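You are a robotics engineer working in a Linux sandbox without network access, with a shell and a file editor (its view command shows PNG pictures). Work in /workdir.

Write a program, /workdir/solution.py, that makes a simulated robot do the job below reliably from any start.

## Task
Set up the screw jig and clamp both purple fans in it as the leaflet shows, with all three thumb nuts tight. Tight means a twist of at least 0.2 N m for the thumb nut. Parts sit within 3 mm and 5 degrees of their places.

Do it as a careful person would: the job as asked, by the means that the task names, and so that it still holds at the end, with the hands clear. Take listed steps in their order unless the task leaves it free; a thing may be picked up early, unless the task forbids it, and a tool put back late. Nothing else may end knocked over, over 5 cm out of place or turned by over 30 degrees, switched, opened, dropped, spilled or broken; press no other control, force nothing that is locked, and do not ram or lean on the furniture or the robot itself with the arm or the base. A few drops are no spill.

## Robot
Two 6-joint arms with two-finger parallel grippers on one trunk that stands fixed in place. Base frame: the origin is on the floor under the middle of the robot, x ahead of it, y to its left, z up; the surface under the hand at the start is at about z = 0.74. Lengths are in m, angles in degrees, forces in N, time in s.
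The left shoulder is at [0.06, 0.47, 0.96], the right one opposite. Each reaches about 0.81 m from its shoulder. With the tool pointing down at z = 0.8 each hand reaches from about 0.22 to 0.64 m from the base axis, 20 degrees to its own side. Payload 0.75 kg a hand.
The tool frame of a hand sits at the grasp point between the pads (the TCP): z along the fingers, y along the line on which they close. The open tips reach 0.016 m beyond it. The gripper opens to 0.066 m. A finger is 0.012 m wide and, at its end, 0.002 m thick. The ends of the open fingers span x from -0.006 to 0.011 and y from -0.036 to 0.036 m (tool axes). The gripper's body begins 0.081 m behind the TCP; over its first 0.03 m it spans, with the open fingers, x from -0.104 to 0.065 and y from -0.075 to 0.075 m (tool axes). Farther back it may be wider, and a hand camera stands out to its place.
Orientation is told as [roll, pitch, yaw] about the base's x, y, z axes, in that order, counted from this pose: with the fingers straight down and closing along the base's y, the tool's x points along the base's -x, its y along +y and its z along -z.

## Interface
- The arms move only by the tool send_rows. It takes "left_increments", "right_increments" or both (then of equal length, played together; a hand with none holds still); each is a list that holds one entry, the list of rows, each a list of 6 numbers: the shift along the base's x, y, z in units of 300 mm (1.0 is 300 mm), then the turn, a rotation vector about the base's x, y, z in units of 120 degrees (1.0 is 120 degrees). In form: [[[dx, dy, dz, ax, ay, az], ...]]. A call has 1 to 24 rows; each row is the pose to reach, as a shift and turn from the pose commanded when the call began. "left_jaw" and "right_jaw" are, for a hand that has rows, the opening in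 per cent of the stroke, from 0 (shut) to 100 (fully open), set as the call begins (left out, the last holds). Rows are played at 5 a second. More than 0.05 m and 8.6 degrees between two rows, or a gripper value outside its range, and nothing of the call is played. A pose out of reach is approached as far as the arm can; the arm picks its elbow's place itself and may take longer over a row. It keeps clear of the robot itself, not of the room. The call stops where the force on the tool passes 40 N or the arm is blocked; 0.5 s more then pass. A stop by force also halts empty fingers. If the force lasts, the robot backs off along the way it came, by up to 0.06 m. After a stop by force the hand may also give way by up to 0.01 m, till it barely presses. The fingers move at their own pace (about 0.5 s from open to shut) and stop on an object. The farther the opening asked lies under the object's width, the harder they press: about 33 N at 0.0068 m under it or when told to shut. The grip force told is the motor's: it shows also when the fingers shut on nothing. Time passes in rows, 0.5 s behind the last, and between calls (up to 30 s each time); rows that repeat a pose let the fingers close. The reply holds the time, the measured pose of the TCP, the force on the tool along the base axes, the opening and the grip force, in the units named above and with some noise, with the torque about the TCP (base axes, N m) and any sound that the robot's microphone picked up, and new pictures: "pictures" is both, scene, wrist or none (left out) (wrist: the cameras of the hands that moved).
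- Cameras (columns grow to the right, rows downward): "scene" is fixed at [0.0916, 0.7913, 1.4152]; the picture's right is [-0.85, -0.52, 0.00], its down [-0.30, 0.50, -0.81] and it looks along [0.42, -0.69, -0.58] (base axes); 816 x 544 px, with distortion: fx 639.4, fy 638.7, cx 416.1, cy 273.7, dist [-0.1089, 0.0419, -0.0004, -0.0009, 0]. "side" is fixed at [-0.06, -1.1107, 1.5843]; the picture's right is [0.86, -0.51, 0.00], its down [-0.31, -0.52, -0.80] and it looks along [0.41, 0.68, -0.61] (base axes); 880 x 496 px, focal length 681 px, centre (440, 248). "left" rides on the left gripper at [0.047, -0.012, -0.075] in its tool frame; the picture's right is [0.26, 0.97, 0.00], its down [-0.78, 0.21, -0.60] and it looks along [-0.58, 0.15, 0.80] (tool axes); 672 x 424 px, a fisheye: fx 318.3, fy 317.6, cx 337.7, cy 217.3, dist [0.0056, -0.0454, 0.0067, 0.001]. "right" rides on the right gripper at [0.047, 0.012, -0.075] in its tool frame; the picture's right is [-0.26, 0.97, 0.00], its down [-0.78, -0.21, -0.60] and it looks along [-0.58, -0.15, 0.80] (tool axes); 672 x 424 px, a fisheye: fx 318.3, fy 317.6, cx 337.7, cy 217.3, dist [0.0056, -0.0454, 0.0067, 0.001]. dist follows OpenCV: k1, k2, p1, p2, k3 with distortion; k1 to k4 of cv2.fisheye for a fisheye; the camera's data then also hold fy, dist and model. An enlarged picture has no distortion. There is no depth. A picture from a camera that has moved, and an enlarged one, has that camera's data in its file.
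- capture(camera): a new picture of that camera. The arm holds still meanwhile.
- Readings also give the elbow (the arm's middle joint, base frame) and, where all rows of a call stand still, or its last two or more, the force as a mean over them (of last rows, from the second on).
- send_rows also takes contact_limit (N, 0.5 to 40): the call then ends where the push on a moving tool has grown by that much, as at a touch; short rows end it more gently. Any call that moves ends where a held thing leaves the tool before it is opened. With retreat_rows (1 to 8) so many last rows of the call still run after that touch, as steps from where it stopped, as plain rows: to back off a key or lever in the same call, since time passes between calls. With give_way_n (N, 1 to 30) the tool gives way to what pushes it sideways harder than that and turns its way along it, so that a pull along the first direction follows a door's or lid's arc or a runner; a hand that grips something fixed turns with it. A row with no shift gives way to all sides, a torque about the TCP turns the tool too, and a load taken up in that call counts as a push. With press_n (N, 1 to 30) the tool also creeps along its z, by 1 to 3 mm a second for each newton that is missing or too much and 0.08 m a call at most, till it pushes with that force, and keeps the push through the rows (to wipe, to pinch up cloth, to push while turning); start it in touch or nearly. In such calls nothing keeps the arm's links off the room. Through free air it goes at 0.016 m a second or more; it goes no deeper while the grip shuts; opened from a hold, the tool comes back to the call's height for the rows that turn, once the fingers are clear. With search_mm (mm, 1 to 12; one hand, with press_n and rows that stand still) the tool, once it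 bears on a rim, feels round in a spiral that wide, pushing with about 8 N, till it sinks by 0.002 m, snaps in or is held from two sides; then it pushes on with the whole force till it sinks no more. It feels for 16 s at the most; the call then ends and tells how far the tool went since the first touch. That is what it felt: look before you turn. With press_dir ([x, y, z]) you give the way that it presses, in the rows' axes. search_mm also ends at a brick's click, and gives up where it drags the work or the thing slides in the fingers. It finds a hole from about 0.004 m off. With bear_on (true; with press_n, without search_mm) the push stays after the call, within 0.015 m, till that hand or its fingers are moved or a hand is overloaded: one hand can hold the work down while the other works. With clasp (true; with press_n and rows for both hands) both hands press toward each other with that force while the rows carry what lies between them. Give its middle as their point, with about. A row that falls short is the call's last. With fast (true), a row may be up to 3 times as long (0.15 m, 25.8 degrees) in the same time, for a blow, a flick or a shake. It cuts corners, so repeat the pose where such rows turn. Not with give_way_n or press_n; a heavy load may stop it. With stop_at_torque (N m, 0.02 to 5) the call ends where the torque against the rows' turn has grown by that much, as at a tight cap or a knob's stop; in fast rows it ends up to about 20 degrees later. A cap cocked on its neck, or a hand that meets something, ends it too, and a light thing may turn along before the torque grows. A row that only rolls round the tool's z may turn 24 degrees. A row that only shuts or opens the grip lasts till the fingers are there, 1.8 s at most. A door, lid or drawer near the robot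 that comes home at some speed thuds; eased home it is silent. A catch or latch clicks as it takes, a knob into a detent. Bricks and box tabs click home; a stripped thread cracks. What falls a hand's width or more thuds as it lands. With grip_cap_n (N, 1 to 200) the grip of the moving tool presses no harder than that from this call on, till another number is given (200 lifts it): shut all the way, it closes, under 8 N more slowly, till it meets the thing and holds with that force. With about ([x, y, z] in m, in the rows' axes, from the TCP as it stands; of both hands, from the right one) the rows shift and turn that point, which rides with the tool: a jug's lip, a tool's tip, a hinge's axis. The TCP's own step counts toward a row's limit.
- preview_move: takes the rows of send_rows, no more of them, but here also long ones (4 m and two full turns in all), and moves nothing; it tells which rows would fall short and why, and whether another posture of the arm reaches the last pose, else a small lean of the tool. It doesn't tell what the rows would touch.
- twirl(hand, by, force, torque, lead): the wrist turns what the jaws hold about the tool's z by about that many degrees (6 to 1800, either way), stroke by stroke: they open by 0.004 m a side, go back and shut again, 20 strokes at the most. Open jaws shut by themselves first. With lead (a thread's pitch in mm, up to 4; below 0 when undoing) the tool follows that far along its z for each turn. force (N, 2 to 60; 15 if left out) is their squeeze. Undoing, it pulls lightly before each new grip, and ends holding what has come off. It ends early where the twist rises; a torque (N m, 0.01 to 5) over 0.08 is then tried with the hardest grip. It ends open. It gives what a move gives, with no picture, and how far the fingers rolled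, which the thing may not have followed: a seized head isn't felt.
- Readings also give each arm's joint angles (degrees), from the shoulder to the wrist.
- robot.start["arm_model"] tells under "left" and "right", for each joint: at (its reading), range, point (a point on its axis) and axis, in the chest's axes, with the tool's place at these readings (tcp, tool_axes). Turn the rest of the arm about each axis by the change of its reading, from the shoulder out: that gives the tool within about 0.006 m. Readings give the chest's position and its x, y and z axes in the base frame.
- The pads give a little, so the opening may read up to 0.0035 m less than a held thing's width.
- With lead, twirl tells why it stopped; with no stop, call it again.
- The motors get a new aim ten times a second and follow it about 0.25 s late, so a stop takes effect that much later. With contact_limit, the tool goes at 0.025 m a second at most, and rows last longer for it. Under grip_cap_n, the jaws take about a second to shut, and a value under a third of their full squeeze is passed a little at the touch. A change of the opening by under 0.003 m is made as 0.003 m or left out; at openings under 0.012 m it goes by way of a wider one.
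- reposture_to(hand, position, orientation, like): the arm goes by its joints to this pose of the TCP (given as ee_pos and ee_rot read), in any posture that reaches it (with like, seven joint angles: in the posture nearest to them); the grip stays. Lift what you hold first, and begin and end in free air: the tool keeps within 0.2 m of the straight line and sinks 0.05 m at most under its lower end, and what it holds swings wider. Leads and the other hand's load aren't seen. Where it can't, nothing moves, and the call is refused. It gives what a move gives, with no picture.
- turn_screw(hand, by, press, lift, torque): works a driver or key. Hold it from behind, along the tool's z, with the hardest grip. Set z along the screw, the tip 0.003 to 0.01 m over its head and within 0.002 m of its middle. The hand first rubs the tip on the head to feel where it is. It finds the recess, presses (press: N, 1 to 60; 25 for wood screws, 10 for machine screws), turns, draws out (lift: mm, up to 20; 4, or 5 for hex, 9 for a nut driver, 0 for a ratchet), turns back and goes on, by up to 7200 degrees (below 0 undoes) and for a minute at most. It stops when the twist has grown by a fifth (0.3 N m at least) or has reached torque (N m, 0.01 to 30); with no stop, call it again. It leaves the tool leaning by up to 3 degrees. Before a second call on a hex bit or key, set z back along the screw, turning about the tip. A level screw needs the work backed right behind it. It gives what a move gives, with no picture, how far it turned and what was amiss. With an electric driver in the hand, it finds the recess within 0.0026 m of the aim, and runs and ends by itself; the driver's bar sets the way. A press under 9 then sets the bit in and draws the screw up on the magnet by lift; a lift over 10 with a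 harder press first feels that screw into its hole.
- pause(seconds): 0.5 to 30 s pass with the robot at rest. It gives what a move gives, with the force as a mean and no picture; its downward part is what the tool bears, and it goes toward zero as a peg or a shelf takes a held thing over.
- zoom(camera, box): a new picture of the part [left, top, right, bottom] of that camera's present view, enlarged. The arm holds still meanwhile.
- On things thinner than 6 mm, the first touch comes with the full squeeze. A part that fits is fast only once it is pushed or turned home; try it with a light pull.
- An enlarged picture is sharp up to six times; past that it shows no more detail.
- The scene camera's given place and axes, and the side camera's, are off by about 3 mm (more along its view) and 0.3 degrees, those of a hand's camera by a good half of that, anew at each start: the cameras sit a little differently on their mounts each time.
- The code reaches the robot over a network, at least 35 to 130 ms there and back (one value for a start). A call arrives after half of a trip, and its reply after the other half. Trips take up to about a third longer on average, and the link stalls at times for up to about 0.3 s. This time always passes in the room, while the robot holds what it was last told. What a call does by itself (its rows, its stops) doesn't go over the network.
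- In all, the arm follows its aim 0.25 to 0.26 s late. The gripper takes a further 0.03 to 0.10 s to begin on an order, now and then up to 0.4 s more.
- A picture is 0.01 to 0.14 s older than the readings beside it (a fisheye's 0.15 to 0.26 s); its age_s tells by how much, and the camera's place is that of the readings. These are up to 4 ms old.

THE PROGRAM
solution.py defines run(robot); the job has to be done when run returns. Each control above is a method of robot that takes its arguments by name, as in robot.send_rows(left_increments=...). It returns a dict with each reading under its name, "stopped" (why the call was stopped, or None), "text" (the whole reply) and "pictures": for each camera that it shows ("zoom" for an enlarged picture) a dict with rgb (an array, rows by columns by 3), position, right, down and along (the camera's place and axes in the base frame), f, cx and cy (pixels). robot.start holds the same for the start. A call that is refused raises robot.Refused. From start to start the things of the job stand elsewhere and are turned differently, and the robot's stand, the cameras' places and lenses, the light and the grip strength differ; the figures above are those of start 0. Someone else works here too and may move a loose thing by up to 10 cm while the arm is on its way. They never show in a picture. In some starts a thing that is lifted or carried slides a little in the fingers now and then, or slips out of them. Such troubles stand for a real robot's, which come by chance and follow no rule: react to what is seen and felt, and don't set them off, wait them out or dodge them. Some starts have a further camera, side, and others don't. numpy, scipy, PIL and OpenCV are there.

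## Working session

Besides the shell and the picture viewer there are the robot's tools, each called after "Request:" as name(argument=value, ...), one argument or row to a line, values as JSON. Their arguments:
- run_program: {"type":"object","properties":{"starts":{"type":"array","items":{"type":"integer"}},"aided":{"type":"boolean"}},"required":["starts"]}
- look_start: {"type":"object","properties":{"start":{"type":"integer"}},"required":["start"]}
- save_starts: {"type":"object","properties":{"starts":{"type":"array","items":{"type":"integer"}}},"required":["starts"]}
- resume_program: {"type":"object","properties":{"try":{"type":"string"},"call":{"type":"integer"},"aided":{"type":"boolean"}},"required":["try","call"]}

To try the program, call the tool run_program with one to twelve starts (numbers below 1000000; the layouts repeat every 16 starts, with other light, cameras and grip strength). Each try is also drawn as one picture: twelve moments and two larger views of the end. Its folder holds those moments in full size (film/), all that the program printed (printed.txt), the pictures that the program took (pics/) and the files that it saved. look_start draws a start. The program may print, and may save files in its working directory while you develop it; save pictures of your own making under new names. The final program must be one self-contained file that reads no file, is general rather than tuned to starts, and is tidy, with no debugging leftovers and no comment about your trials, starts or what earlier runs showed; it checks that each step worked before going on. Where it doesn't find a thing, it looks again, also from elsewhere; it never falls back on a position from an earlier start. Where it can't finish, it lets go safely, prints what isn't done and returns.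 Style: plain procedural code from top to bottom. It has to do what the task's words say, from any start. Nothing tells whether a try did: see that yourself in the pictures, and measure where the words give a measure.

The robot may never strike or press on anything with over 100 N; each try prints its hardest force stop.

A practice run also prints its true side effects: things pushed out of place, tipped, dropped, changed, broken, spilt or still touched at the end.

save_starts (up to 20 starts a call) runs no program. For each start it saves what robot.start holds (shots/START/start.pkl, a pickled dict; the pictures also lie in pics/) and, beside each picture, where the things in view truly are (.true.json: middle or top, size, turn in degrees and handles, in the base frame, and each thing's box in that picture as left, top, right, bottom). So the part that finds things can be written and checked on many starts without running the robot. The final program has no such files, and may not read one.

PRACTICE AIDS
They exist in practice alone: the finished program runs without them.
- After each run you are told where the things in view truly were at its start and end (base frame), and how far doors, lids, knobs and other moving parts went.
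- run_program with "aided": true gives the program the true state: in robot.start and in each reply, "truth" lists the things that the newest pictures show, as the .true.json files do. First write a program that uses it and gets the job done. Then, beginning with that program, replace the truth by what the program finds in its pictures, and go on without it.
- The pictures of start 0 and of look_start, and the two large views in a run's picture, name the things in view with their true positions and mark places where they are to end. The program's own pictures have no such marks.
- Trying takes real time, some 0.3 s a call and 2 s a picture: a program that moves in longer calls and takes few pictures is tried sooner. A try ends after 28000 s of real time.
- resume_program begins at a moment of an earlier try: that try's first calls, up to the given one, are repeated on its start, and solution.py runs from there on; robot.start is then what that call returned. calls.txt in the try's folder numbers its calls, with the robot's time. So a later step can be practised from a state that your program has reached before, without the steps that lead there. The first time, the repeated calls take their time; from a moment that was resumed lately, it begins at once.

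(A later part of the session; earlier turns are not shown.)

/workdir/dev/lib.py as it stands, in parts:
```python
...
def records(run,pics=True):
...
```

```bash
cd /workdir && cat src/90_nuts.py src/95_run.py dev/wrap.py dev/sum.py dev/lib.py dev/strip.py dev/pics.py
```

```text
# ---------------------------------------------------------------- tightening the nuts
# The hand turns a nut in strokes about the stud. Where the arm cannot reach it from straight
# above, the tool leans and swings round the stud.

THREAD, PITCH, NOTCH, TIGHT, NUT_GAP = 7.5, 1.25, 6, 0.32, 40


def longest_stroke(seat):
    """The hand and its grips, a notch apart, along the longest clockwise stroke round the nut at this place."""
    best, best_score, others = None, -np.inf, all_but(seat)
    for hand, lean in itertools.product(HANDS, (0, 30, 35, 40, 45, 50, 55)):
        grips = [turn('z', -yaw) @ grip_at(0, 4.5, 0, lean) for yaw in range(0, 360, NOTCH)]
        costs = [strain(hand, seat @ grip) for grip in grips]
        good = [cost < 2.6 and room_for(hand, shift(0, 0, -THREAD) @ seat @ grip, NUT_GAP, others) > 3 for cost, grip in zip(costs, grips)]
        for first in np.flatnonzero(good):
            run = list(itertools.takewhile(good.__getitem__, np.arange(first, first + 41) % len(grips)))
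            score = len(run) - lean / 8 - np.mean([costs[i] for i in run])
            if len(run) > 4 and score > best_score:
                best, best_score = (hand, [grips[i] for i in run]), score
    return best


def sight_nut(hand, nut):
    """Measures how far down its stud the nut has come. Returns its pose, or None if the picture does not show it."""
    view = look(hand)
    locked = lock_on_plate(view)
    part = moved([nut], WORLD['plate'])[0]
    result = best_fit(placed(view), [part], all_but(part['pose']), doubt_about(part, part['pose'], (0.8, 0.8, 1.5, 0.3, 0.3, 0)), 0.7)
    change = to_twist(result['motion'], middle(part))[:3]
    say('  nut', result['share'], result['count'], change, nut['pose'][2, 3] + change[2], truth('nut'))
    if not locked or result['share'] < 0.5:
        return None
    nut['pose'] = shift(0, 0, change[2]) @ nut['pose']
    return shift(*change) @ part['pose']


def stroke_nut(hand, pose, grips, notches):
    """Grips the nut and turns it, so many notches at a time, till it resists. Returns the greatest twist felt, or None."""
    arm, twist, done = ARMS[hand], None, 0
    if not settle(hand, pose @ grips[0], 2, 8):
        return None
    set_gap(hand, 0)
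    offset = invert(pose @ grips[0]) @ tool_of(hand)
    while done < len(grips) - 1 and (twist or 0) < TIGHT and abs(arm['gap'] - WIDTHS['nut']) < 3.5:
        path = [joints_for(hand, pose @ grip @ offset) for grip in grips[done + 1:done + 1 + notches]]
        done += len(path)
        free = follow(hand, path, learn=0, **({'stop_at_torque': TIGHT} if notches > 3 else {}))
        twist = max(twist or 0, arm['torque'][2]) if free else TIGHT
        say('  stroke', done, arm['gap'], arm['torque'] * 100, arm['force'], difference(pose @ grips[done] @ offset, tool_of(hand)))
    WORLD['drift'] += 0.4
    set_gap(hand, NUT_GAP)
    done = np.argmin([norm(difference(pose @ grip, tool_of(hand))[3:]) for grip in grips])
    follow(hand, [joints_for(hand, pose @ grip) for grip in grips[done::-1]])
    return twist


def tighten(nut):
    """Runs a nut down its stud and turns it on till it has resisted in three strokes. Tells whether it did."""
    bottom, choice, firm = nut['pose'][2, 3] - THREAD, longest_stroke(WORLD['plate'] @ nut['pose']), 0
    for _ in range(6 if choice else 0):
        hand, grips = choice
        say('  arc', hand, len(grips), angle_between(grips[0][:3, 2], DOWN[2, :3]))
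        travel(hand, shift(0, 0, LET_GO) @ WORLD['plate'] @ nut['pose'] @ grips[0])
        set_gap(hand, NUT_GAP)
        for _ in range(10 + 400 // len(grips)):
            pose = sight_nut(hand, nut)
            left = nut['pose'][2, 3] - bottom
            if pose is None:
                break
            if firm:
                twist = stroke_nut(hand, pose, grips[max(len(grips) // 2 - 5, 0):][:10], 3)
            elif left < 1.2:
                twist = stroke_nut(hand, pose, grips, 3)
            else:
                twist = stroke_nut(hand, pose, grips[:int((left - 0.7) / PITCH * 360 / NOTCH)], len(grips))
            if twist is None:
                break
            firm = firm + 1 if twist >= TIGHT and left < 2.5 else max(firm - 1, 0)
            if firm == 3:
                break
        rise(hand, LET_GO)
        if firm == 3:
            return True
        WORLD['drift'] += 3
        say('NOTE nut again')
        look_at(WORLD['plate'][:3, 3])
    return False

# ---------------------------------------------------------------- the job

def carry_out(plan, kind_entry):
    """Makes one planned move and notes where the part then is."""
    thing, hand = plan['thing'], plan['grip']['hand']
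    lift = 22 + kind_entry * (thing['height'] != TABLE)
    if not (pick(plan, lift) and place(hand, plan['put'], plan['entry'])):
        recover(hand)
    elif 'seat' in plan:
        note_seat(hand, thing['kind'], plan['seat'])
    else:
        note_spot(hand, plan['spot'], thing.get('moves', 0) + 1)
    if WORLD['drift'] >= LOST_PLATE:
        look_at(WORLD['plate'][:3, 3])


def fill_seats(kind, entry, seats):
    """One step of the leaflet. Tells whether all its parts are in place."""
    idle = 0
    for _ in range(5 * len(seats) + 10):
        empty = [seat for seat in seats if not any((thing['seat'] == seat).all() for thing in WORLD['seated'] if thing['kind'] == kind)]
        if not empty:
            return True
        say('MARK', kind)
        if not seek(kind, len(seats) - len(empty) + 1) or idle > 2:
            break
        plan = plan_move(kind, entry, empty)
        if plan:
            say('  plan', plan['grip']['hand'], plan['cost'], 'seat' in plan, to_twist(plan['grip']['pose'] @ DOWN), plan['take']['pose'][:3, 3], plan['put'][:3, 3], plan['take']['askew'])
            carry_out(plan, entry)
        else:
            say('NOTE no plan')
            look_again(kind, idle)
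            idle += 1
    return False


def look_again(kind, side):
    """When no move is found, the parts of a kind are looked for anew."""
    for thing in [thing for thing in WORLD['loose'] if thing['kind'] == kind and 'entry' not in thing]:
        view = look_at(middle(thing), side)
        if view:
            forget(thing)
            lose(kind, middle(thing))
            refresh(view)


def do_job():
    """Returns what is not done, or None."""
    if not survey():
        return 'the jig plate was not found, so nothing was set up'
    for number, (kind, entry, seats) in enumerate(STEPS):
        if not fill_seats(kind, entry, seats):
            return 'not all in place: ' + ', '.join(step[0] for step in STEPS[number:]) + '; no nut is tight'
    slack = 0
    for nut in known('nut'):
        say('MARK', 'tighten')
        slack += not tighten(nut)
    return f'{slack} of the thumb nuts could not be tightened' if slack else None


def run(robot):
    wake_up(robot)
    try:
        undone = do_job()
    except robot.Refused as refusal:
        undone = f'the job stopped at a refused call ({refusal})'
    for hand in HANDS:
        recover(hand)
        park(hand)
    print('Not done: ' + undone if undone else 'Done: both fans are clamped in the jig and all three thumb nuts are tight.')

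# ======== development wrapper
import pickle as _pk, time as _tm, os as _os, traceback as _tb, glob as _gl
class _Rec:
    def __init__(s,robot): s.r=robot; s.start=robot.start; s.Refused=robot.Refused; s.n=0; s.f=open('rec.pkl','wb'); s.dump('start',{},robot.start); s.clock=robot.start.get('clock',0)
    def dump(s,name,kw,reply):
        d={k:v for k,v in reply.items() if k!='pictures'}
        d['pictures']={c:dict(p,rgb=cv2.imencode('.png',p['rgb'],[cv2.IMWRITE_PNG_COMPRESSION,1])[1]) for c,p in reply.get('pictures',{}).items()}
        if d['pictures'] and 'plate' in WORLD and 'seated' in WORLD: d['n']=s.n; d['state']=({k:v for k,v in WORLD.items() if k not in('robot','table')},ARMS)
        _pk.dump((name,kw,d),s.f); s.f.flush()
    def __getattr__(s,name):
        def call(**kw):
            reply=getattr(s.r,name)(**kw); s.n+=1; s.dump(name,kw,reply); s.last=reply; s.clock=reply.get('clock',s.clock)
            if reply.get('stopped'): say('STOPPED',name,reply['stopped'])
            return reply
        return call
_LOG=open('log.txt','w')
np.set_printoptions(precision=1,suppress=True,linewidth=200)
def say(*a):
    r=WORLD.get('robot'); print('[%d %.0f]'%(r.n,r.clock) if r else '',*[round(float(x),2) if isinstance(x,(float,np.floating)) else x for x in a],file=_LOG,flush=True)
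    if a[0]=='MARK':
        _pk.dump(({k:v for k,v in WORLD.items() if k not in('robot','bare')},ARMS,r.n,r.clock),open('snap_%04d.pkl'%r.n,'wb'))
        if globals().get('STOP_AT')==a[1]: raise SystemError('dev stop')
_run=run
def run(robot):
    global wake_up,survey
    t=_tm.time(); c=_tm.process_time(); rec=_Rec(robot)
    if rec.clock>1:
        k=_os.getcwd().split('start')[-1].split('_')[0]; table=None
        for f in sorted(_gl.glob('/workdir/runs/*_start%s/snap_*.pkl'%k),reverse=True):
            W,A,n,clock=_pk.load(open(f,'rb')); table=W['table'] if table is None else table
            if abs(clock-rec.clock)<0.6 and f.split('/')[-2]!=_os.getcwd().split('/')[-1]: break
        else:
            W=None
            for f in sorted(_gl.glob('/workdir/runs/*_start%s/rec.pkl'%k),reverse=True)[1:]:
                fh=open(f,'rb')
                try:
                    while W is None:
                        d=_pk.load(fh)[2]; clock=d.get('clock',clock)
                        if 'state' in d and abs(clock-rec.clock)<0.45: (W,A),n=d['state'],d.get('n',0); W['table']=table
                except Exception: pass
                if W: break
        WORLD.update(W,robot=rec); [ARMS[h].update(A[h]) for h in HANDS]; rec.n=n; say('RESUMED',f); [WORLD.setdefault('drift',0),WORLD.update(lost=WORLD.get('lost') if isinstance(WORLD.get('lost'),list) else [])]; [t.setdefault('seat',t['pose']) for t in WORLD['seated']]; [a.setdefault('held',None) for a in ARMS.values()]
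        wake_up=lambda r:None; survey=lambda:True
    try: _run(rec)
    except Exception as e:
        say('Error',_tb.format_exc()[-900:] if 'dev stop' not in str(e) else 'dev stop'); print(repr(e))
    say('real',_tm.time()-t,'cpu',_tm.process_time()-c,'MB',__import__('resource').getrusage(0).ru_maxrss//1024)
def txt(r): return ' | '.join(l for l in r['text'].split('\n') if not l.startswith(('left','right','chest','clock')))[:330]
def truth(name): return [(t['centre'],t['yaw'],t['tilt']) for t in WORLD['robot'].last.get('truth',[]) if name in t['name']]
import sys,re,glob
# one token per move: kind hand lean w<wiggles> t<attempts> and oddities
for d in sorted(glob.glob('/workdir/runs/%s*'%sys.argv[1])):
    L=open(d+'/log.txt').read().split('\n'); out=[]; cur=None
    num=lambda l:[float(x) for x in re.findall(r'-?\d+\.?\d*',l[l.index(']')+1:])]
    for l in L:
        if 'MARK' in l: cur=[l.split()[0][1:]+':'+l.split('MARK ')[1][:4],0,[]]; out.append(cur)
        if cur is None: continue
        if ' plan ' in l and '[' in l: v=num(l); cur[0]+=('L' if 'left' in l else 'R')+'%d'%abs(v[5])+('' if 'True' in l else '>')
        elif ' slide ' in l: cur[1]+=num(l)[0]>0
        elif '   held ' in l:
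            v=num(l)
            if v[0]<.7 or max(map(abs,v[2:5]))>4 or max(map(abs,v[5:8]))>4: cur[2].append('held%.2f/%.0fmm/%.0fd'%(v[0],max(map(abs,v[2:5])),max(map(abs,v[5:8]))))
        elif ' check ' in l:
            v=num(l)
            if v[0]<.65 or v[2]>2: cur[2].append('check%.2f/%.1f'%(v[0],v[2]))
        elif ' locate ' in l and (num(l)[0]<.7): cur[2].append('loc%.2f'%num(l)[0])
        elif 'home False' in l: cur[2].append('nothome')
        elif 'STOPPED' in l: cur[2].append('STOP('+l.split('): ')[-1][:28]+')')
        elif 'seeking' in l: cur[2].append('seek')
        elif '  way' in l and max(num(l))<-3: cur[2].append('way%.0f'%max(num(l)))
        elif 'FAILED' in l or 'Error' in l or 'NOTE' in l: cur[2].append(l[l.find(']')+1:].strip()[:50])
    brief=len(sys.argv)>2
    print(d.split('/')[-1],L[-2][:70],'|',' '.join(c[0]+('w%d'%c[1] if c[1] else '')+(str(c[2]).replace("'","") if c[2] else '') for c in out if not brief or c[2] or c[1]>3))
import sys,time,json,glob,os; sys.path.insert(0,'/workdir/dev')
from util import *
for f in sorted(glob.glob('/workdir/src/*.py')): exec(compile(open(f).read(),f,'exec'))
np.set_printoptions(precision=2,suppress=True,linewidth=200)
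def overlay(view,things,others=(),k=1,im=None,col=None,spacing=3):
    im=cv2.resize(view['rgb'],None,fx=k,fy=k,interpolation=cv2.INTER_CUBIC) if im is None else im
    rows=outline(view,list(things),list(others),spacing)
    for (u,v),r in zip((project(view,rows[:,:3])+0.5)*k-0.5,rows): cv2.circle(im,(int(u*16),int(v*16)),9,col or ((255,0,0) if r[6:9].any() else (255,0,255)),-1,cv2.LINE_AA,4)
    return im
def campose_mm(pic):
    U,_,V=np.linalg.svd(np.array([pic['right'],pic['down'],pic['along']]).T); return make_pose(U@V,np.array(pic['position'])*1000)
def readpose(r,h): return make_pose(Rotation.from_euler('xyz',r[h+'_ee_rot'],degrees=True).as_matrix()@np.diag([-1,1,-1]),np.array(r[h+'_ee_pos'])*1000)
from scipy.spatial import cKDTree
def shapefit(build,g,free,cases,nz,reaches=(8,6,4,3,2,2),prior=0.05):
    """build(g) sets SHAPES; cases(z) -> list of (view, things, others)"""
    g=dict(g); z=np.zeros(nz)
    def model(g,z):
        build(g); out=[]
        for view,things,others in cases(z):
            rows=outline(view,things,others,1); px,nn,_,_=linearise(view,rows,np.zeros(3),np.eye(6)[:,:1]); out.append((px,nn,rows[:,9]))
        return out
    def resid(ms,meas):
        r=[]
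        for (px,nn,_),(P,N,w,P0) in zip(ms,meas):
            f=lambda p,n:np.c_[p,8*(n[:,0]**2-n[:,1]**2),16*n.prod(1)]
            d,j=cKDTree(f(px,nn)).query(f(P0,N)); r.append(np.where(d<2.5,((P-px[j])*nn[j]).sum(1)*np.sign((nn[j]*N).sum(1)),np.nan))
        return np.concatenate(r)
    for reach in reaches:
        ms=model(g,z); meas=[]
        for (view,_,_),(px,nn,k) in zip(cases(z),ms):
            o,w=edge_offsets(view,px[::3],nn[::3],k[::3]==2,reach); meas.append((px[::3]+o[:,None]*nn[::3],nn[::3],w,px[::3]))
        y=resid(ms,meas); w=np.concatenate([m[2] for m in meas])
        A=[(y-resid(model(dict(g,**{f:g[f]+0.05}),z),meas))/0.05 for f in free]
        build(g); b0=build; build=lambda g:None
        A+=[(y-resid(model(g,z+0.03*e),meas))/0.03 for e in np.eye(nz)]; build=b0
        A=np.array(A).T; ok=np.isfinite(A).all(1)&(np.abs(A).max(1)<25); A,y,w=A[ok],y[ok],w[ok]; d=np.zeros(A.shape[1]); z0=np.r_[np.zeros(len(free)),z]
        for sc in (reach,reach/2,reach/3,reach/3):
            ww=w/(1+((y-A@d)/sc)**2)**2; H=A.T@(A*ww[:,None])+np.eye(len(d))*np.r_[[3]*len(free),[prior]*nz]; d=np.linalg.solve(H,A.T@(ww*y)-prior*z0)
        for j,f in enumerate(free): g[f]+=d[j]
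        z=z+d[len(free):]
    r=y-A@d; good=(abs(r)<1)&(w>.2); build(g)
    print(' '.join('%s=%.2f'%(f,g[f]) for f in free),'| n',good.sum(),'/',len(r),'rms %.2f'%r[good].std())
    return g,z
def mount0(h):
    s=1 if h=='left' else -1
    U,_,V=np.linalg.svd(np.array([[0.2555*s,-0.776,-0.5767],[0.9668,0.2052*s,0.1522*s],[0,-0.5964,0.8027]])); return make_pose(U@V,[47,-12.4*s,-75.5])
def records(run,pics=True):
    out=[]
    with open(f'/workdir/runs/{run}/rec.pkl','rb') as f:
        while True:
            try: n,kw,d=pickle.load(f)
            except (EOFError,pickle.UnpicklingError): break
            if pics:
                for p in d['pictures'].values(): p['rgb']=cv2.imdecode(p['rgb'],1)
            out.append((n,kw,d))
    return out
def say(*a): print(*[round(float(x),2) if isinstance(x,(float,np.floating)) else x for x in a])
def aimtrace(R,h):
    out=[];P=None
    for i,(n,kw,d) in enumerate(R):
        if n=='reposture_to' and kw['hand']==h: P=make_pose(Rotation.from_euler('xyz',kw['orientation'],degrees=True).as_matrix(),np.array(kw['position'])*1000)@DOWN; rows=[P]
        elif n=='send_rows' and h+'_increments' in kw:
            rows=[from_twist(np.array(r)*ROW_UNITS,P[:3,3])@P for r in kw[h+'_increments'][0]]; P=rows[-1]
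        else: continue
        out.append((i,np.array([ideal_joints(invert(shoulder_of(h))@p)[0] for p in rows]),read_joints(h,d)))
    return out
class Replay:
    """Feeds recorded replies, whatever the arguments."""
    class Refused(Exception): pass
    def __init__(s,run): s.R=records(run); s.start=s.R[0][2]; s.n=0
    def __getattr__(s,name):
        def call(**kw):
            s.n+=1; assert s.R[s.n][0]==name,(s.n,name,s.R[s.n][0]); return s.R[s.n][2]
        return call
def handmask(view,swell=0.7,k=3):
    px=np.stack(np.meshgrid(np.arange(0,view['rgb'].shape[1],k),np.arange(0,view['rgb'].shape[0],k)),-1).astype(float); eye=view['pose'][:3,3]
    m=np.isfinite(first_hit(eye,eye+sight_lines(view,px.reshape(-1,2)),view['hand'],swell)).reshape(px.shape[:2])
    return cv2.resize(m.astype(np.uint8),view['rgb'].shape[1::-1],interpolation=cv2.INTER_LINEAR)
def views_of(run):
    rb=Replay(run); wake_up(rb); out=[]
    for i,(n,kw,d) in enumerate(rb.R[1:],1):
        take_readings(d)
        if n=='capture': out.append(dict(view_of(kw['camera'],d['pictures'][kw['camera']]),n=i))
    return out
import sys,re
lines=[l for l in sys.stdin.read().split('\n') if not re.match(r'\s*(if [^:]*: )?say\(',l)]
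text=re.sub(r'\n{4,}','\n\n\n','\n'.join(lines))
text=re.sub(r'([^\n])\n\n(# -{20})',r'\1\n\n\n\2',text)
assert 'say(' not in text and 'truth' not in text
sys.stdout.write(text.rstrip()+'\n')
exec(open('/workdir/dev/lib.py').read())
# pics.py run:call ... -> v/a.png (nearest picture at or before the call, with the believed things drawn)
ims=[]; cache={}
for a in sys.argv[1:]:
    run,n=a.split(':'); run=glob.glob('/workdir/runs/'+run.replace('_','_start'))[0].split('/')[-1]
    if run not in cache: cache={run:records(run,False)}
    R=cache[run]; first=int(open(f'/workdir/runs/{run}/log.txt').read()[1:12].split()[0]) if 'RESUMED' in open(f'/workdir/runs/{run}/log.txt').readline() else 0
    i=min(int(n)-first,len(R)-1)
    while not R[i][2]['pictures']: i-=1
    h=R[i][1]['camera']; p=dict(R[i][2]['pictures'][h]); p['rgb']=cv2.imdecode(p['rgb'],1)
    W,A=R[i][2]['state']; WORLD.update(W); [ARMS[k].update(A[k]) for k in HANDS]; take_readings(R[i][2]); v=view_of(h,p)
    im=overlay(v,everything()+held_things(h,v['tool']),spacing=7)[:,50:-50].copy(); cv2.putText(im,'%s %d'%(run,i+first),(5,15),0,.5,(255,255,0)); ims.append(im)
if len(ims)%2 and len(ims)>1: ims.append(ims[0]*0)
cv2.imwrite('/workdir/v/a.png',(np.vstack([np.hstack(ims[i:i+2]) for i in range(0,len(ims),2)]) if len(ims)>1 else ims[0])[:,:,::-1])
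```

```bash
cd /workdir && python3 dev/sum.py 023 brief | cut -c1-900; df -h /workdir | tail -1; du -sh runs
```

```text
023_start1 [1131 1980] real 3627.34 cpu 163.6 MB 171 | 45:pinR40w4 97:pinL40w5[held0.77/5mm/0d, nothome, held0.98/4mm/1d] 133:pinL20w5 365:bridR30w9[nothome] 475:bushL0w3[held0.98/7mm/26d, nothome, FAILED while holding 13.7] 511:bush[NOTE no plan] 514:bushL0[seek, seek, loc0.00] 523:bushL0[seek, seek, seek] 576:clamL40w5
023_start10 [419 999] real 1423.87 cpu 358.97 MB 171 | 53:pinL45w1[held0.94/2mm/4d] 78:pinL30w2[held0.00/0mm/0d] 160:pinL0[loc0.63] 169:pinL30[loc0.00] 172:pinL10[seek, seek, seek, loc0.21] 184:pinL10[loc0.40] 187:pinL20[seek, seek, seek, loc0.46] 207:pinL60[loc0.50] 217:pinL30[STOP(the force on the tool passed)] 218:pinL30[loc0.42] 223:pinL20[seek, loc0.25] 242:pinR55>[STOP(the force on the tool passed)] 267:pinR55>[loc0.66] 280:pinL45[loc0.69] 321:pinR45[loc0.63] 335:pinR35[loc0.62] 349:pinL35[loc0.59] 375:pinR45[loc0.68] 389:pinL45[loc0.66] 403:pinR45[loc0.64]
023_start11 [455 863] real 1266.6 cpu 267.71 MB 171 | 68:pinL30w5 95:pinL55[loc0.68] 107:pinL55>[loc0.66] 119:pinL55[loc0.64] 134:pinL55>[loc0.65] 146:pinL45[loc0.64] 158:pinL45[loc0.67] 170:pinL35[loc0.60] 184:pinL45[loc0.67] 196:pinL45[loc0.68] 208:pinL35[loc0.62] 222:pinL55[loc0.69] 238:pinL45[loc0.60] 249:pinL45[loc0.67] 261:pinL35[loc0.62] 276:pinL55>[loc0.68] 289:pinL55[loc0.46] 304:pinL45[loc0.62] 315:pinL45[loc0.66] 327:pinL35[loc0.69] 341:pinL55>[loc0.65] 353:pinL55[loc0.64] 365:pinL45[loc0.53] 376:pinL45[loc0.62] 388:pinL35[loc0.65] 402:pinL55>[loc0.67] 430:pinL45[loc0.65] 442:pinL45[loc0.64]
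023_start12 [975 1725] real 3199.29 cpu 142.8 MB 171 | 44:pinR30w5[held0.55/5mm/4d, held0.87/4mm/2d] 293:sleeR0[loc0.00] 327:bridR20w14[nothome, nothome] 380:bushR10w3[held0.96/2mm/7d] 447:bushL125>[loc0.42] 455:bushL0[seek]
023_start13 [400 682] real 1074.46 cpu 124.19 MB 171 | 108:pinL20[check0.59/1.4] 173:tailR30w12[seek, loc0.58, held0.86/3mm/8d, nothome, held0.76/8mm/8d, nothome, held0.80/4mm/8d, nothome, held0.89/2mm/5d, nothome, held0.72/4mm/5d, nothome, FAILED while holding 15.6, held0.66/4mm/3d, held0.89/4mm/2d, nothome, loc0.10, seek, seek, seek, seek, seek, seek, seek, seek, seek, seek, seek, seek] 296:tail[seek, seek, seek, seek, seek, seek, seek, seek, seek, seek, seek, seek, seek, seek, seek, seek, seek, seek, seek, seek, seek, seek, seek, seek, seek, seek, seek, seek, seek, seek, seek, seek]
023_start14 [1125 1900] real 3605.07 cpu 145.99 MB 171 | 178:saddL10w3[held0.96/2mm/5d, nothome] 531:clamL50w4 582:nutR55[held0.73/4mm/5d, held0.89/4mm/5d]
023_start15 [1021 1820] real 3504.96 cpu 145.6 MB 170 | 45:pinR20w2[check0.39/1.2] 117:pinL50[held0.90/1mm/5d] 232:fanL30>[held0.84/4mm/4d] 255:fanR10w1[loc0.62, held0.77/6mm/4d] 305:sleeR30w4 391:bushL45w3[held0.97/2mm/8d] 458:bushL10w7[nothome, held0.98/3mm/12d] 491:clamR40[held0.98/5mm/0d]
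023_start2 [428 1010] real 1416.37 cpu 364.99 MB 169 | 50:pinL0>[seek, seek] 80:pinL0>[seek, seek, seek, seek, seek] 115:pinL55>[loc0.25] 119:pinR55>[seek, loc0.38] 128:pin[NOTE no plan] 168:pinL55[loc0.67] 192:pinR45[loc0.66] 203:pinR45[loc0.59] 215:pinR35[loc0.58] 239:pinR45[loc0.61] 265:pinR35[loc0.54] 282:pinR55[loc0.68] 295:pinR45[loc0.66] 309:pinR45[loc0.63] 335:pinR35[loc0.57] 349:pinL55>[loc0.68] 386:pinR45[loc0.58] 412:pinR35[loc0.60]
023_start5 [980 1711] real 3226.08 cpu 149.77 MB 171 | 60:pinL10[held0.67/0mm/0d] 144:saddR30w4 183:tailR0>[loc0.00] 469:nutR0>[held0.62/0mm/1d] 511:nutR0>[held0.69/1mm/1d]
023_start6 [434 944] real 1327.41 cpu 321.9 MB 171 | 38:pinR30[check0.62/0.2, seek] 72:pinR55[loc0.66] 84:pinR55>[loc0.64] 122:pinR55[loc0.69] 134:pinR45[loc0.68] 145:pinR45[loc0.63] 157:pinR35[loc0.58] 171:pinL45>[loc0.66] 185:pinL45>[loc0.68] 210:pinR45[loc0.60] 222:pinR35[loc0.63] 236:pinR55>[loc0.62] 248:pinL45>[loc0.63] 285:pinL45>[loc0.67] 298:pinL35>[loc0.58] 309:pinL35>[loc0.51] 347:pinR45[loc0.66] 359:pinR55>[loc0.64] 385:pinR35[loc0.65] 401:pinL55>[loc0.66] 428:pinL45>[loc0.63]
023_start7 [29 40] real 75.23 cpu 7.32 MB 170 | 
023_start9 [1009 1791] real 3253.66 cpu 139.67 MB 169 | 43:pinR40w4 137:saddL10[loc0.09] 233:fanL10[loc0.46] 236:fanL10[seek] 544:nutR10[held0.68/0mm/1d, held0.64/0mm/0d]
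/dev/vda        252G  4.9G   77G   6% /
3.3G	runs
```

```bash
cd /workdir && ls runs/023_start1 && grep -n "nut\|stroke" runs/023_start1/log.txt | tail -80 | cut -c1-260
```

```text
calls.txt
film
film.png
log.txt
pics
printed.txt
rec.pkl
snap_0045.pkl
snap_0073.pkl
snap_0097.pkl
snap_0133.pkl
snap_0161.pkl
snap_0185.pkl
snap_0206.pkl
snap_0229.pkl
snap_0254.pkl
snap_0281.pkl
snap_0304.pkl
snap_0334.pkl
snap_0365.pkl
snap_0405.pkl
snap_0428.pkl
snap_0449.pkl
snap_0475.pkl
snap_0511.pkl
snap_0514.pkl
snap_0523.pkl
snap_0553.pkl
snap_0576.pkl
snap_0610.pkl
snap_0635.pkl
snap_0658.pkl
snap_0680.pkl
snap_0801.pkl
snap_0971.pkl
solution.py
791:[924 1607]   stroke 12 26.9 [  3. -35.   8.] [-6.6  4.6  1.4] [ 0.5  0.5 -0.  -0.3 -0.5  0.3]
792:[925 1608]   stroke 15 26.9 [  9. -34.   4.] [-7.8  3.7  1.4] [ 0.7  0.5  0.3 -0.4 -0.5  0.5]
793:[926 1610]   stroke 18 26.9 [-18. -40.  13.] [-10.    4.9   0.7] [ 1.2  0.3  0.2 -0.5 -1.   0.5]
795:[929 1615]   nut 0.82 151 [-0.5 -0.2 -0.5] 50.83 []
797:[932 1619]   stroke 3 26.7 [ 20. -10.   9.] [ 4.5 -5.9 -1.9] [ 0.1  0.3 -0.2  0.  -0.2  0. ]
798:[933 1620]   stroke 6 26.7 [25. -9.  8.] [ 6.7 -8.6 -2.8] [ 0.2  0.7 -0.1 -0.  -0.5  0. ]
799:[934 1622]   stroke 9 26.7 [ 23. -22.  -1.] [ 6.2 -7.1 -4.8] [-0.1  0.5  0.1 -0.1 -0.4  0.4]
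800:[935 1623]   stroke 12 26.7 [ 21. -32.   5.] [-5.   2.   1.8] [ 0.3  0.2 -0.  -0.2 -0.3  0.4]
801:[936 1625]   stroke 15 26.7 [  2. -39.  12.] [-7.   2.7 -0.6] [ 0.5 -0.2 -0.  -0.4 -0.6  0.5]
802:[937 1626]   stroke 18 26.7 [  2. -30.  10.] [-8.5  3.   0.6] [ 0.9  0.1  0.5 -0.4 -0.8  0.1]
804:[940 1632]   nut 0.77 141 [-0.4 -0.1 -0.2] 50.65 []
806:[943 1636]   stroke 3 26.5 [30. -9.  9.] [ 5.2 -6.  -3.9] [ 0.3  0.3  0.2 -0.3 -0.4 -0.2]
807:[944 1637]   stroke 6 26.5 [38.  5.  8.] [ 1.8 -3.9 -1.6] [ 0.3  0.6  0.5 -0.4 -0.4  0. ]
808:[945 1639]   stroke 9 26.5 [29. -7.  3.] [ 6.5 -6.9 -2.9] [ 0.2  0.7  0.5 -0.4 -0.2  0.3]
809:[946 1640]   stroke 12 26.5 [ 12. -52.   9.] [-6.   2.   0.4] [ 0.5  0.1  0.4 -0.3 -0.3  0.8]
810:[947 1641]   stroke 15 26.5 [ 14. -43.  15.] [-9.6  6.1  2.7] [ 0.6  0.1  0.7 -0.5 -0.6  0.6]
811:[948 1643]   stroke 18 26.5 [  2. -46.  26.] [-10.2   5.9   1.9] [ 0.7  0.   1.  -0.5 -1.1  0. ]
813:[951 1648]   nut 0.83 156 [-0.4 -0.4 -0.3] 50.3 []
815:[954 1652]   stroke 3 26.2 [24.  3. 35.] [ 12.1 -13.3  -4.7] [-1.3  0.1 -0.1  0.6  0.2 -0.5]
817:[957 1655]   nut 0.79 146 [-0.5 -0.4 -0. ] 50.3 []
819:[960 1660]   stroke 3 26.9 [19.  0. 23.] [ 4.4 -5.5 -0.1] [-0.1  0.5 -0.1  0.4 -0.6 -0.3]
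820:[961 1661]   stroke 6 26.5 [ 12. -29.  30.] [ 0.6 -1.7 -4.1] [ 0.8 -0.5 -0.4  0.2 -1.  -0.2]
821:[962 1662]   stroke 9 26.9 [  1. -12.  36.] [-5.6  3.9  0.2] [ 0.  -0.4 -0.1 -0.  -1.3 -0.7]
822:[965 1666]   nut 0.83 151 [-0.4 -0.5  0.2] 50.5 []
824:[968 1670]   stroke 3 26.5 [26.  7. 54.] [ 4.3 -7.1 -2.7] [-0.1  0.5 -0.   0.5 -0.6 -0.9]
830:[976 1687]   nut 0.79 112 [-0.9 -0.3 -1.5] 48.52 []
832:[981 1701]   stroke 40 26.9 [11. -6.  1.] [  2.9   2.3 -14.5] [-0.7  0.3  0.6  0.2  1.5 -0.3]
834:[986 1712]   nut 0.74 125 [-0.8 -0.3 -0.3] 48.22 []
836:[991 1724]   stroke 40 26.9 [-9. 10.  0.] [ 5.2  6.7 -0.8] [-0.3  0.   0.2  0.3  1.1 -0.4]
838:[996 1736]   nut 0.69 117 [-0.7 -0.3 -0.7] 47.52 []
843:[1004 1752]   stroke 40 26.9 [ 1. 29.  2.] [ 4.3  5.6 -7. ] [ 0.1 -0.2  0.2  0.2  1.4 -0.2]
845:[1009 1763]   nut 0.7 121 [-0.8 -0.2 -1.1] 46.45 []
850:[1017 1778]   stroke 40 26.9 [-5. 19.  2.] [ 6.5  5.9 -7.4] [-0.1  0.   0.6  0.2  1.2 -0.1]
852:[1022 1790]   nut 0.7 119 [-0.6 -0.3 -0.6] 45.87 []
854:[1027 1802]   stroke 40 26.9 [  3. -10.   2.] [ 2.1  1.4 -9.3] [ 0.2 -0.1  0.6  0.4  1.  -0.4]
856:[1032 1814]   nut 0.72 128 [-0.8 -0.3 -1. ] 44.82 []
861:[1040 1829]   stroke 40 26.9 [11. -7. -1.] [ 2.3  2.7 -9.9] [-0.9 -0.1  0.4  0.3  1.2 -0.1]
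863:[1045 1840]   nut 0.74 126 [-0.6 -0.3 -0.6] 44.27 []
865:[1050 1853]   stroke 40 27.1 [-11.  36.   4.] [ 8.9  9.9 -5.5] [-0.3 -0.1  0.4  0.2  1.6 -0.1]
867:[1055 1864]   nut 0.66 115 [-0.6 -0.4 -0.8] 43.51 []
872:[1061 1871]   stroke 3 26.9 [ 38. -26.   4.] [-6.9 -8.8  0.6] [-0.2 -0.1  0.2  0.2 -0.2  0. ]
873:[1062 1872]   stroke 6 26.9 [-7. 12.  7.] [-3.7 -4.5 -0.1] [ 0.  -0.1 -0.  -0.  -0.1 -0.3]
874:[1063 1874]   stroke 9 26.9 [  7. -32.   6.] [-3.8 -3.9  0.3] [ 0.  -0.1 -0.  -0.2 -0.2 -0.5]
875:[1064 1875]   stroke 12 26.9 [-31.  13.   4.] [-1.  -0.9  4.1] [ 0.1 -0.4  0.1 -0.2 -0.1 -0.5]
876:[1065 1877]   stroke 15 26.9 [-34.   0.   4.] [0.9 1.2 7.3] [-0.3 -0.3  0.2 -0.5 -0.1 -0.5]
877:[1066 1878]   stroke 18 26.9 [-34.  -6.   5.] [1.1 0.1 7.7] [-0.  -0.3  0.2 -0.4 -0.  -0.5]
878:[1067 1880]   stroke 21 26.9 [-34.   8.  -2.] [3.  3.9 9.9] [ 0.1 -0.6  0.3 -0.6  0.5 -0.2]
879:[1068 1881]   stroke 24 26.9 [-12. -10.   2.] [1.2 1.7 7.7] [ 0.1 -0.4  0.4 -0.6  0.6 -0.1]
880:[1069 1882]   stroke 27 26.9 [-30.  19.   5.] [4.  5.  9.5] [-0.2 -0.6  0.4 -0.6  0.9 -0.2]
881:[1070 1884]   stroke 30 26.9 [-26.  15.   2.] [1.  1.  7.6] [-0.  -0.5  0.4 -0.3  0.8 -0.2]
882:[1071 1885]   stroke 33 27.1 [-8. 21. -5.] [3.9 4.5 9.1] [-0.2 -0.6  0.5 -0.1  1.1  0. ]
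883:[1072 1887]   stroke 36 27.1 [-3. 24.  1.] [1.5 3.6 9.9] [-0.5 -0.6  0.7 -0.   1.2 -0. ]
884:[1073 1888]   stroke 39 27.1 [-10.  32.   1.] [3.6 5.2 8.8] [-0.4 -0.7  0.8  0.2  1.1 -0.1]
885:[1074 1889]   stroke 40 27.1 [-20.  44.   0.] [1.8 3.4 6.4] [-0.4 -0.6  0.8  0.2  1.  -0.2]
887:[1079 1900]   nut 0.72 120 [-0.7 -0.3 -0.9] 42.64 []
890:[1083 1905]   stroke 3 27.1 [ 37. -28.   3.] [-8.7 -8.6  0.7] [-0.3 -0.3  0.1  0.5 -0.5 -0.2]
891:[1084 1907]   stroke 6 27.1 [-8. 13.  8.] [ 3.5  4.8 -5.9] [-0.  -0.2 -0.2  0.1 -0.5 -0.6]
892:[1085 1908]   stroke 9 26.9 [-21.  14.   1.] [ 4.9  5.1 -3.2] [-0.1 -0.3 -0.6 -0.3 -0.2 -0.6]
893:[1086 1909]   stroke 12 26.9 [-19. -17.   7.] [ 5.2  5.9 -0.4] [-0.3 -0.3 -0.3 -0.5 -0.1 -0.5]
894:[1087 1911]   stroke 15 26.9 [-25.  -8.   2.] [ 4.4  4.9 -2. ] [-0.3 -0.1 -0.3 -0.6  0.  -0.5]
895:[1088 1912]   stroke 18 26.9 [-33. -21.   6.] [-6.1 -5.8  3.3] [-0.4 -0.2  0.  -0.5  0.2 -0.7]
896:[1089 1914]   stroke 21 26.9 [-20. -15.   5.] [-1.2 -0.5  8.1] [-0.4 -0.2 -0.1 -0.6  0.5 -0.6]
897:[1090 1915]   stroke 24 26.9 [-26.  23.   1.] [ 2.2  2.6 12.3] [-0.5 -0.1 -0.  -0.6  0.8 -0.4]
898:[1091 1916]   stroke 27 26.9 [-6.  4.  5.] [-0.5  0.   9.8] [-0.2 -0.3  0.1 -0.3  0.7 -0.3]
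899:[1092 1918]   stroke 30 27.1 [-33.  21.   2.] [3.1 4.6 9.5] [-0.4  0.1  0.1 -0.6  1.1 -0.3]
900:[1093 1919]   stroke 33 27.1 [15.  7.  3.] [-1.4 -0.3  7. ] [-0.2 -0.1  0.5 -0.1  1.1 -0.2]
901:[1094 1920]   stroke 36 27.1 [ 4. -3.  5.] [-2.9 -0.9  7.2] [-0.4 -0.2  0.7  0.2  1.  -0. ]
902:[1095 1922]   stroke 39 27.1 [-19.  44.   4.] [ 4.6  5.5 10.2] [-0.1 -0.   0.5  0.2  1.2 -0. ]
903:[1096 1923]   stroke 40 27.1 [  5. -17.  10.] [-4.6 -4.7 -0.1] [-0.1 -0.   0.5  0.3  1.1 -0.5]
905:[1101 1934]   nut 0.65 111 [-0.5 -0.3 -0.7] 41.96 []
910:[1107 1941]   stroke 3 26.9 [ 26. -28.  22.] [-3.9 -5.5  0.1] [ 0.2 -0.2 -0.4  0.1 -0.  -1. ]
911:[1108 1943]   stroke 6 26.2 [ 19. -12.  29.] [-6.8 -6.1 -0.7] [ 1.3 -1.3 -0.4 -0.3 -0.4 -1.3]
912:[1109 1944]   stroke 9 26.5 [-4.  9. 53.] [-2.2 -1.1  0.4] [ 1.7 -2.2 -0.4 -0.3 -0.2 -2.6]
914:[1112 1948]   nut 0.67 113 [-0.8 -0.4 -0.6] 41.38 []
919:[1118 1958]   stroke 3 26.2 [  7. -11.  20.] [-1.2 -1.9  0.1] [ 0.1  0.1 -0.   0.2  0.3 -1.2]
920:[1119 1959]   stroke 6 26.9 [ 3.  3. 58.] [-2.7 -3.   9.3] [ 2.   1.9  0.4  0.9 -0.  -2.3]
922:[1122 1963]   nut 0.74 132 [-0.3 -0.   0.5] 41.89 []
924:[1125 1967]   stroke 3 26.5 [-2.  5. 24.] [ 1.1  1.5 -0.7] [-0.2 -0.5 -0.3 -0.   0.3 -0.8]
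925:[1126 1968]   stroke 6 26.9 [-14.  10.  30.] [5.8 5.9 4.7] [-0.9 -1.1  0.3 -0.1  0.7 -1.1]
926:[1127 1970]   stroke 9 26.2 [ 3. -6. 39.] [3.7 3.8 2.2] [-0.3 -0.3  0.5 -0.3  1.1 -1.3]
```

```bash
cd /workdir && cat > dev/h1.py <<'E'
exec(open('/workdir/dev/lib.py').read())
R=records('023_start1',False)
for i in (5,680,929,976,1122):
    while not R[i][2]['pictures']: i-=1
    print(i,[ (t['name'],np.round(np.array(t['centre'])*1000,1).tolist(),t.get('yaw')) for t in R[i][2].get('truth',[])])
print(R[929][2].get('truth',[{}])[0])
E
python3 dev/h1.py; for s in 5 9 12 14 15; do grep -c "nut 0.* \[(" runs/023_start$s/log.txt; done; cat runs/023_start1/printed.txt | tail -20
```

```text
5 [('jig plate', [495.0, 50.0, 781.0], -90.0), ('locating pin', [357.0, 523.0, 760.0], 93.0), ('guide bush', [548.0, 538.0, 750.0], -21.0), ('locating pin', [418.0, 233.0, 760.0], 105.0), ('guide bush', [455.0, 410.0, 750.0], -1.0), ('locating pin', [305.0, 133.0, 760.0], 155.0), ('guide bush', [334.0, 13.0, 750.0], 167.0), ('locating pin', [671.0, 177.0, 760.0], 72.0), ('guide bush', [326.0, 61.0, 750.0], 8.0), ('handle saddle', [425.0, -432.0, 749.0], -53.0), ('purple hand fan', [565.0, 289.0, 761.0], -86.0), ('spacer sleeve', [548.0, -370.0, 756.0], -168.0), ('handle saddle', [331.0, -219.0, 749.0], -106.0), ('purple hand fan', [585.0, 428.0, 761.0], -90.0), ('spacer sleeve', [638.0, -388.0, 756.0], -147.0), ('tail stop', [688.0, -353.0, 750.0], -83.0)]
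680 [('jig plate', [495.0, 49.0, 781.0], -90.0), ('locating pin', [587.0, 149.0, 766.0], 116.0), ('guide bush', [433.0, 101.0, 801.0], -88.0), ('locating pin', [587.0, 74.0, 766.0], -169.0), ('guide bush', [433.0, 122.0, 801.0], -53.0), ('locating pin', [587.0, -50.0, 766.0], 103.0), ('guide bush', [433.0, -23.0, 801.0], 135.0), ('locating pin', [587.0, 25.0, 766.0], 59.0), ('guide bush', [433.0, -2.0, 801.0], 15.0), ('handle saddle', [433.0, 112.0, 767.0], -90.0), ('purple hand fan', [502.0, -14.0, 779.0], -90.0), ('spacer sleeve', [433.0, 167.0, 774.0], -99.0), ('handle saddle', [433.0, -13.0, 767.0], -90.0), ('purple hand fan', [503.0, 111.0, 779.0], -90.0), ('spacer sleeve', [433.0, -69.0, 774.0], -101.0), ('tail stop', [398.0, 49.0, 768.0], -90.0)]
929 [('jig plate', [491.0, 54.0, 781.0], -88.0), ('locating pin', [580.0, 157.0, 766.0], 119.0), ('guide bush', [428.0, 104.0, 801.0], -86.0), ('locating pin', [583.0, 82.0, 766.0], -167.0), ('guide bush', [428.0, 125.0, 801.0], -50.0), ('locating pin', [586.0, -42.0, 766.0], 103.0), ('guide bush', [431.0, -20.0, 801.0], 137.0), ('locating pin', [584.0, 32.0, 766.0], 61.0), ('guide bush', [431.0, 1.0, 801.0], 16.0), ('handle saddle', [428.0, 115.0, 767.0], -88.0), ('purple hand fan', [500.0, -8.0, 779.0], -88.0), ('spacer sleeve', [426.0, 170.0, 774.0], -97.0), ('handle saddle', [431.0, -10.0, 767.0], -88.0), ('purple hand fan', [498.0, 116.0, 779.0], -88.0), ('spacer sleeve', [433.0, -66.0, 774.0], -99.0), ('tail stop', [395.0, 51.0, 768.0], -88.0)]
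976 [('jig plate', [491.0, 55.0, 781.0], -88.0), ('locating pin', [580.0, 157.0, 766.0], 119.0), ('guide bush', [428.0, 104.0, 801.0], -86.0), ('locating pin', [582.0, 82.0, 766.0], -167.0), ('guide bush', [427.0, 125.0, 801.0], -55.0), ('locating pin', [586.0, -42.0, 766.0], 103.0), ('guide bush', [431.0, -20.0, 801.0], 137.0), ('locating pin', [584.0, 33.0, 766.0], 61.0), ('guide bush', [431.0, 1.0, 801.0], 16.0), ('handle saddle', [427.0, 115.0, 767.0], -88.0), ('purple hand fan', [500.0, -8.0, 779.0], -88.0), ('spacer sleeve', [425.0, 170.0, 774.0], -97.0), ('handle saddle', [431.0, -10.0, 767.0], -88.0), ('purple hand fan', [497.0, 117.0, 779.0], -88.0), ('spacer sleeve', [433.0, -65.0, 774.0], -99.0), ('tail stop', [394.0, 52.0, 768.0], -88.0)]
1122 [('jig plate', [490.0, 54.0, 781.0], -88.0), ('locating pin', [580.0, 157.0, 766.0], 119.0), ('guide bush', [428.0, 104.0, 801.0], -86.0), ('locating pin', [582.0, 82.0, 766.0], -167.0), ('guide bush', [427.0, 125.0, 801.0], -55.0), ('locating pin', [586.0, -42.0, 766.0], 103.0), ('guide bush', [431.0, -20.0, 801.0], 137.0), ('locating pin', [584.0, 33.0, 766.0], 61.0), ('guide bush', [430.0, 1.0, 801.0], 16.0), ('handle saddle', [427.0, 115.0, 767.0], -88.0), ('purple hand fan', [500.0, -8.0, 779.0], -88.0), ('spacer sleeve', [425.0, 170.0, 774.0], -97.0), ('handle saddle', [431.0, -10.0, 767.0], -88.0), ('purple hand fan', [497.0, 116.0, 779.0], -88.0), ('spacer sleeve', [433.0, -66.0, 774.0], -99.0), ('tail stop', [394.0, 52.0, 768.0], -88.0)]
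{'name': 'jig plate', 'centre': [0.491, 0.054, 0.781], 'size': [0.29, 0.25, 0.083], 'yaw': -88.0, 'tilt': 0, 'foot_top_z': [0.74, 0.823]}
0
0
0
0
0
Done: both fans are clamped in the jig and all three thumb nuts are tight.
```

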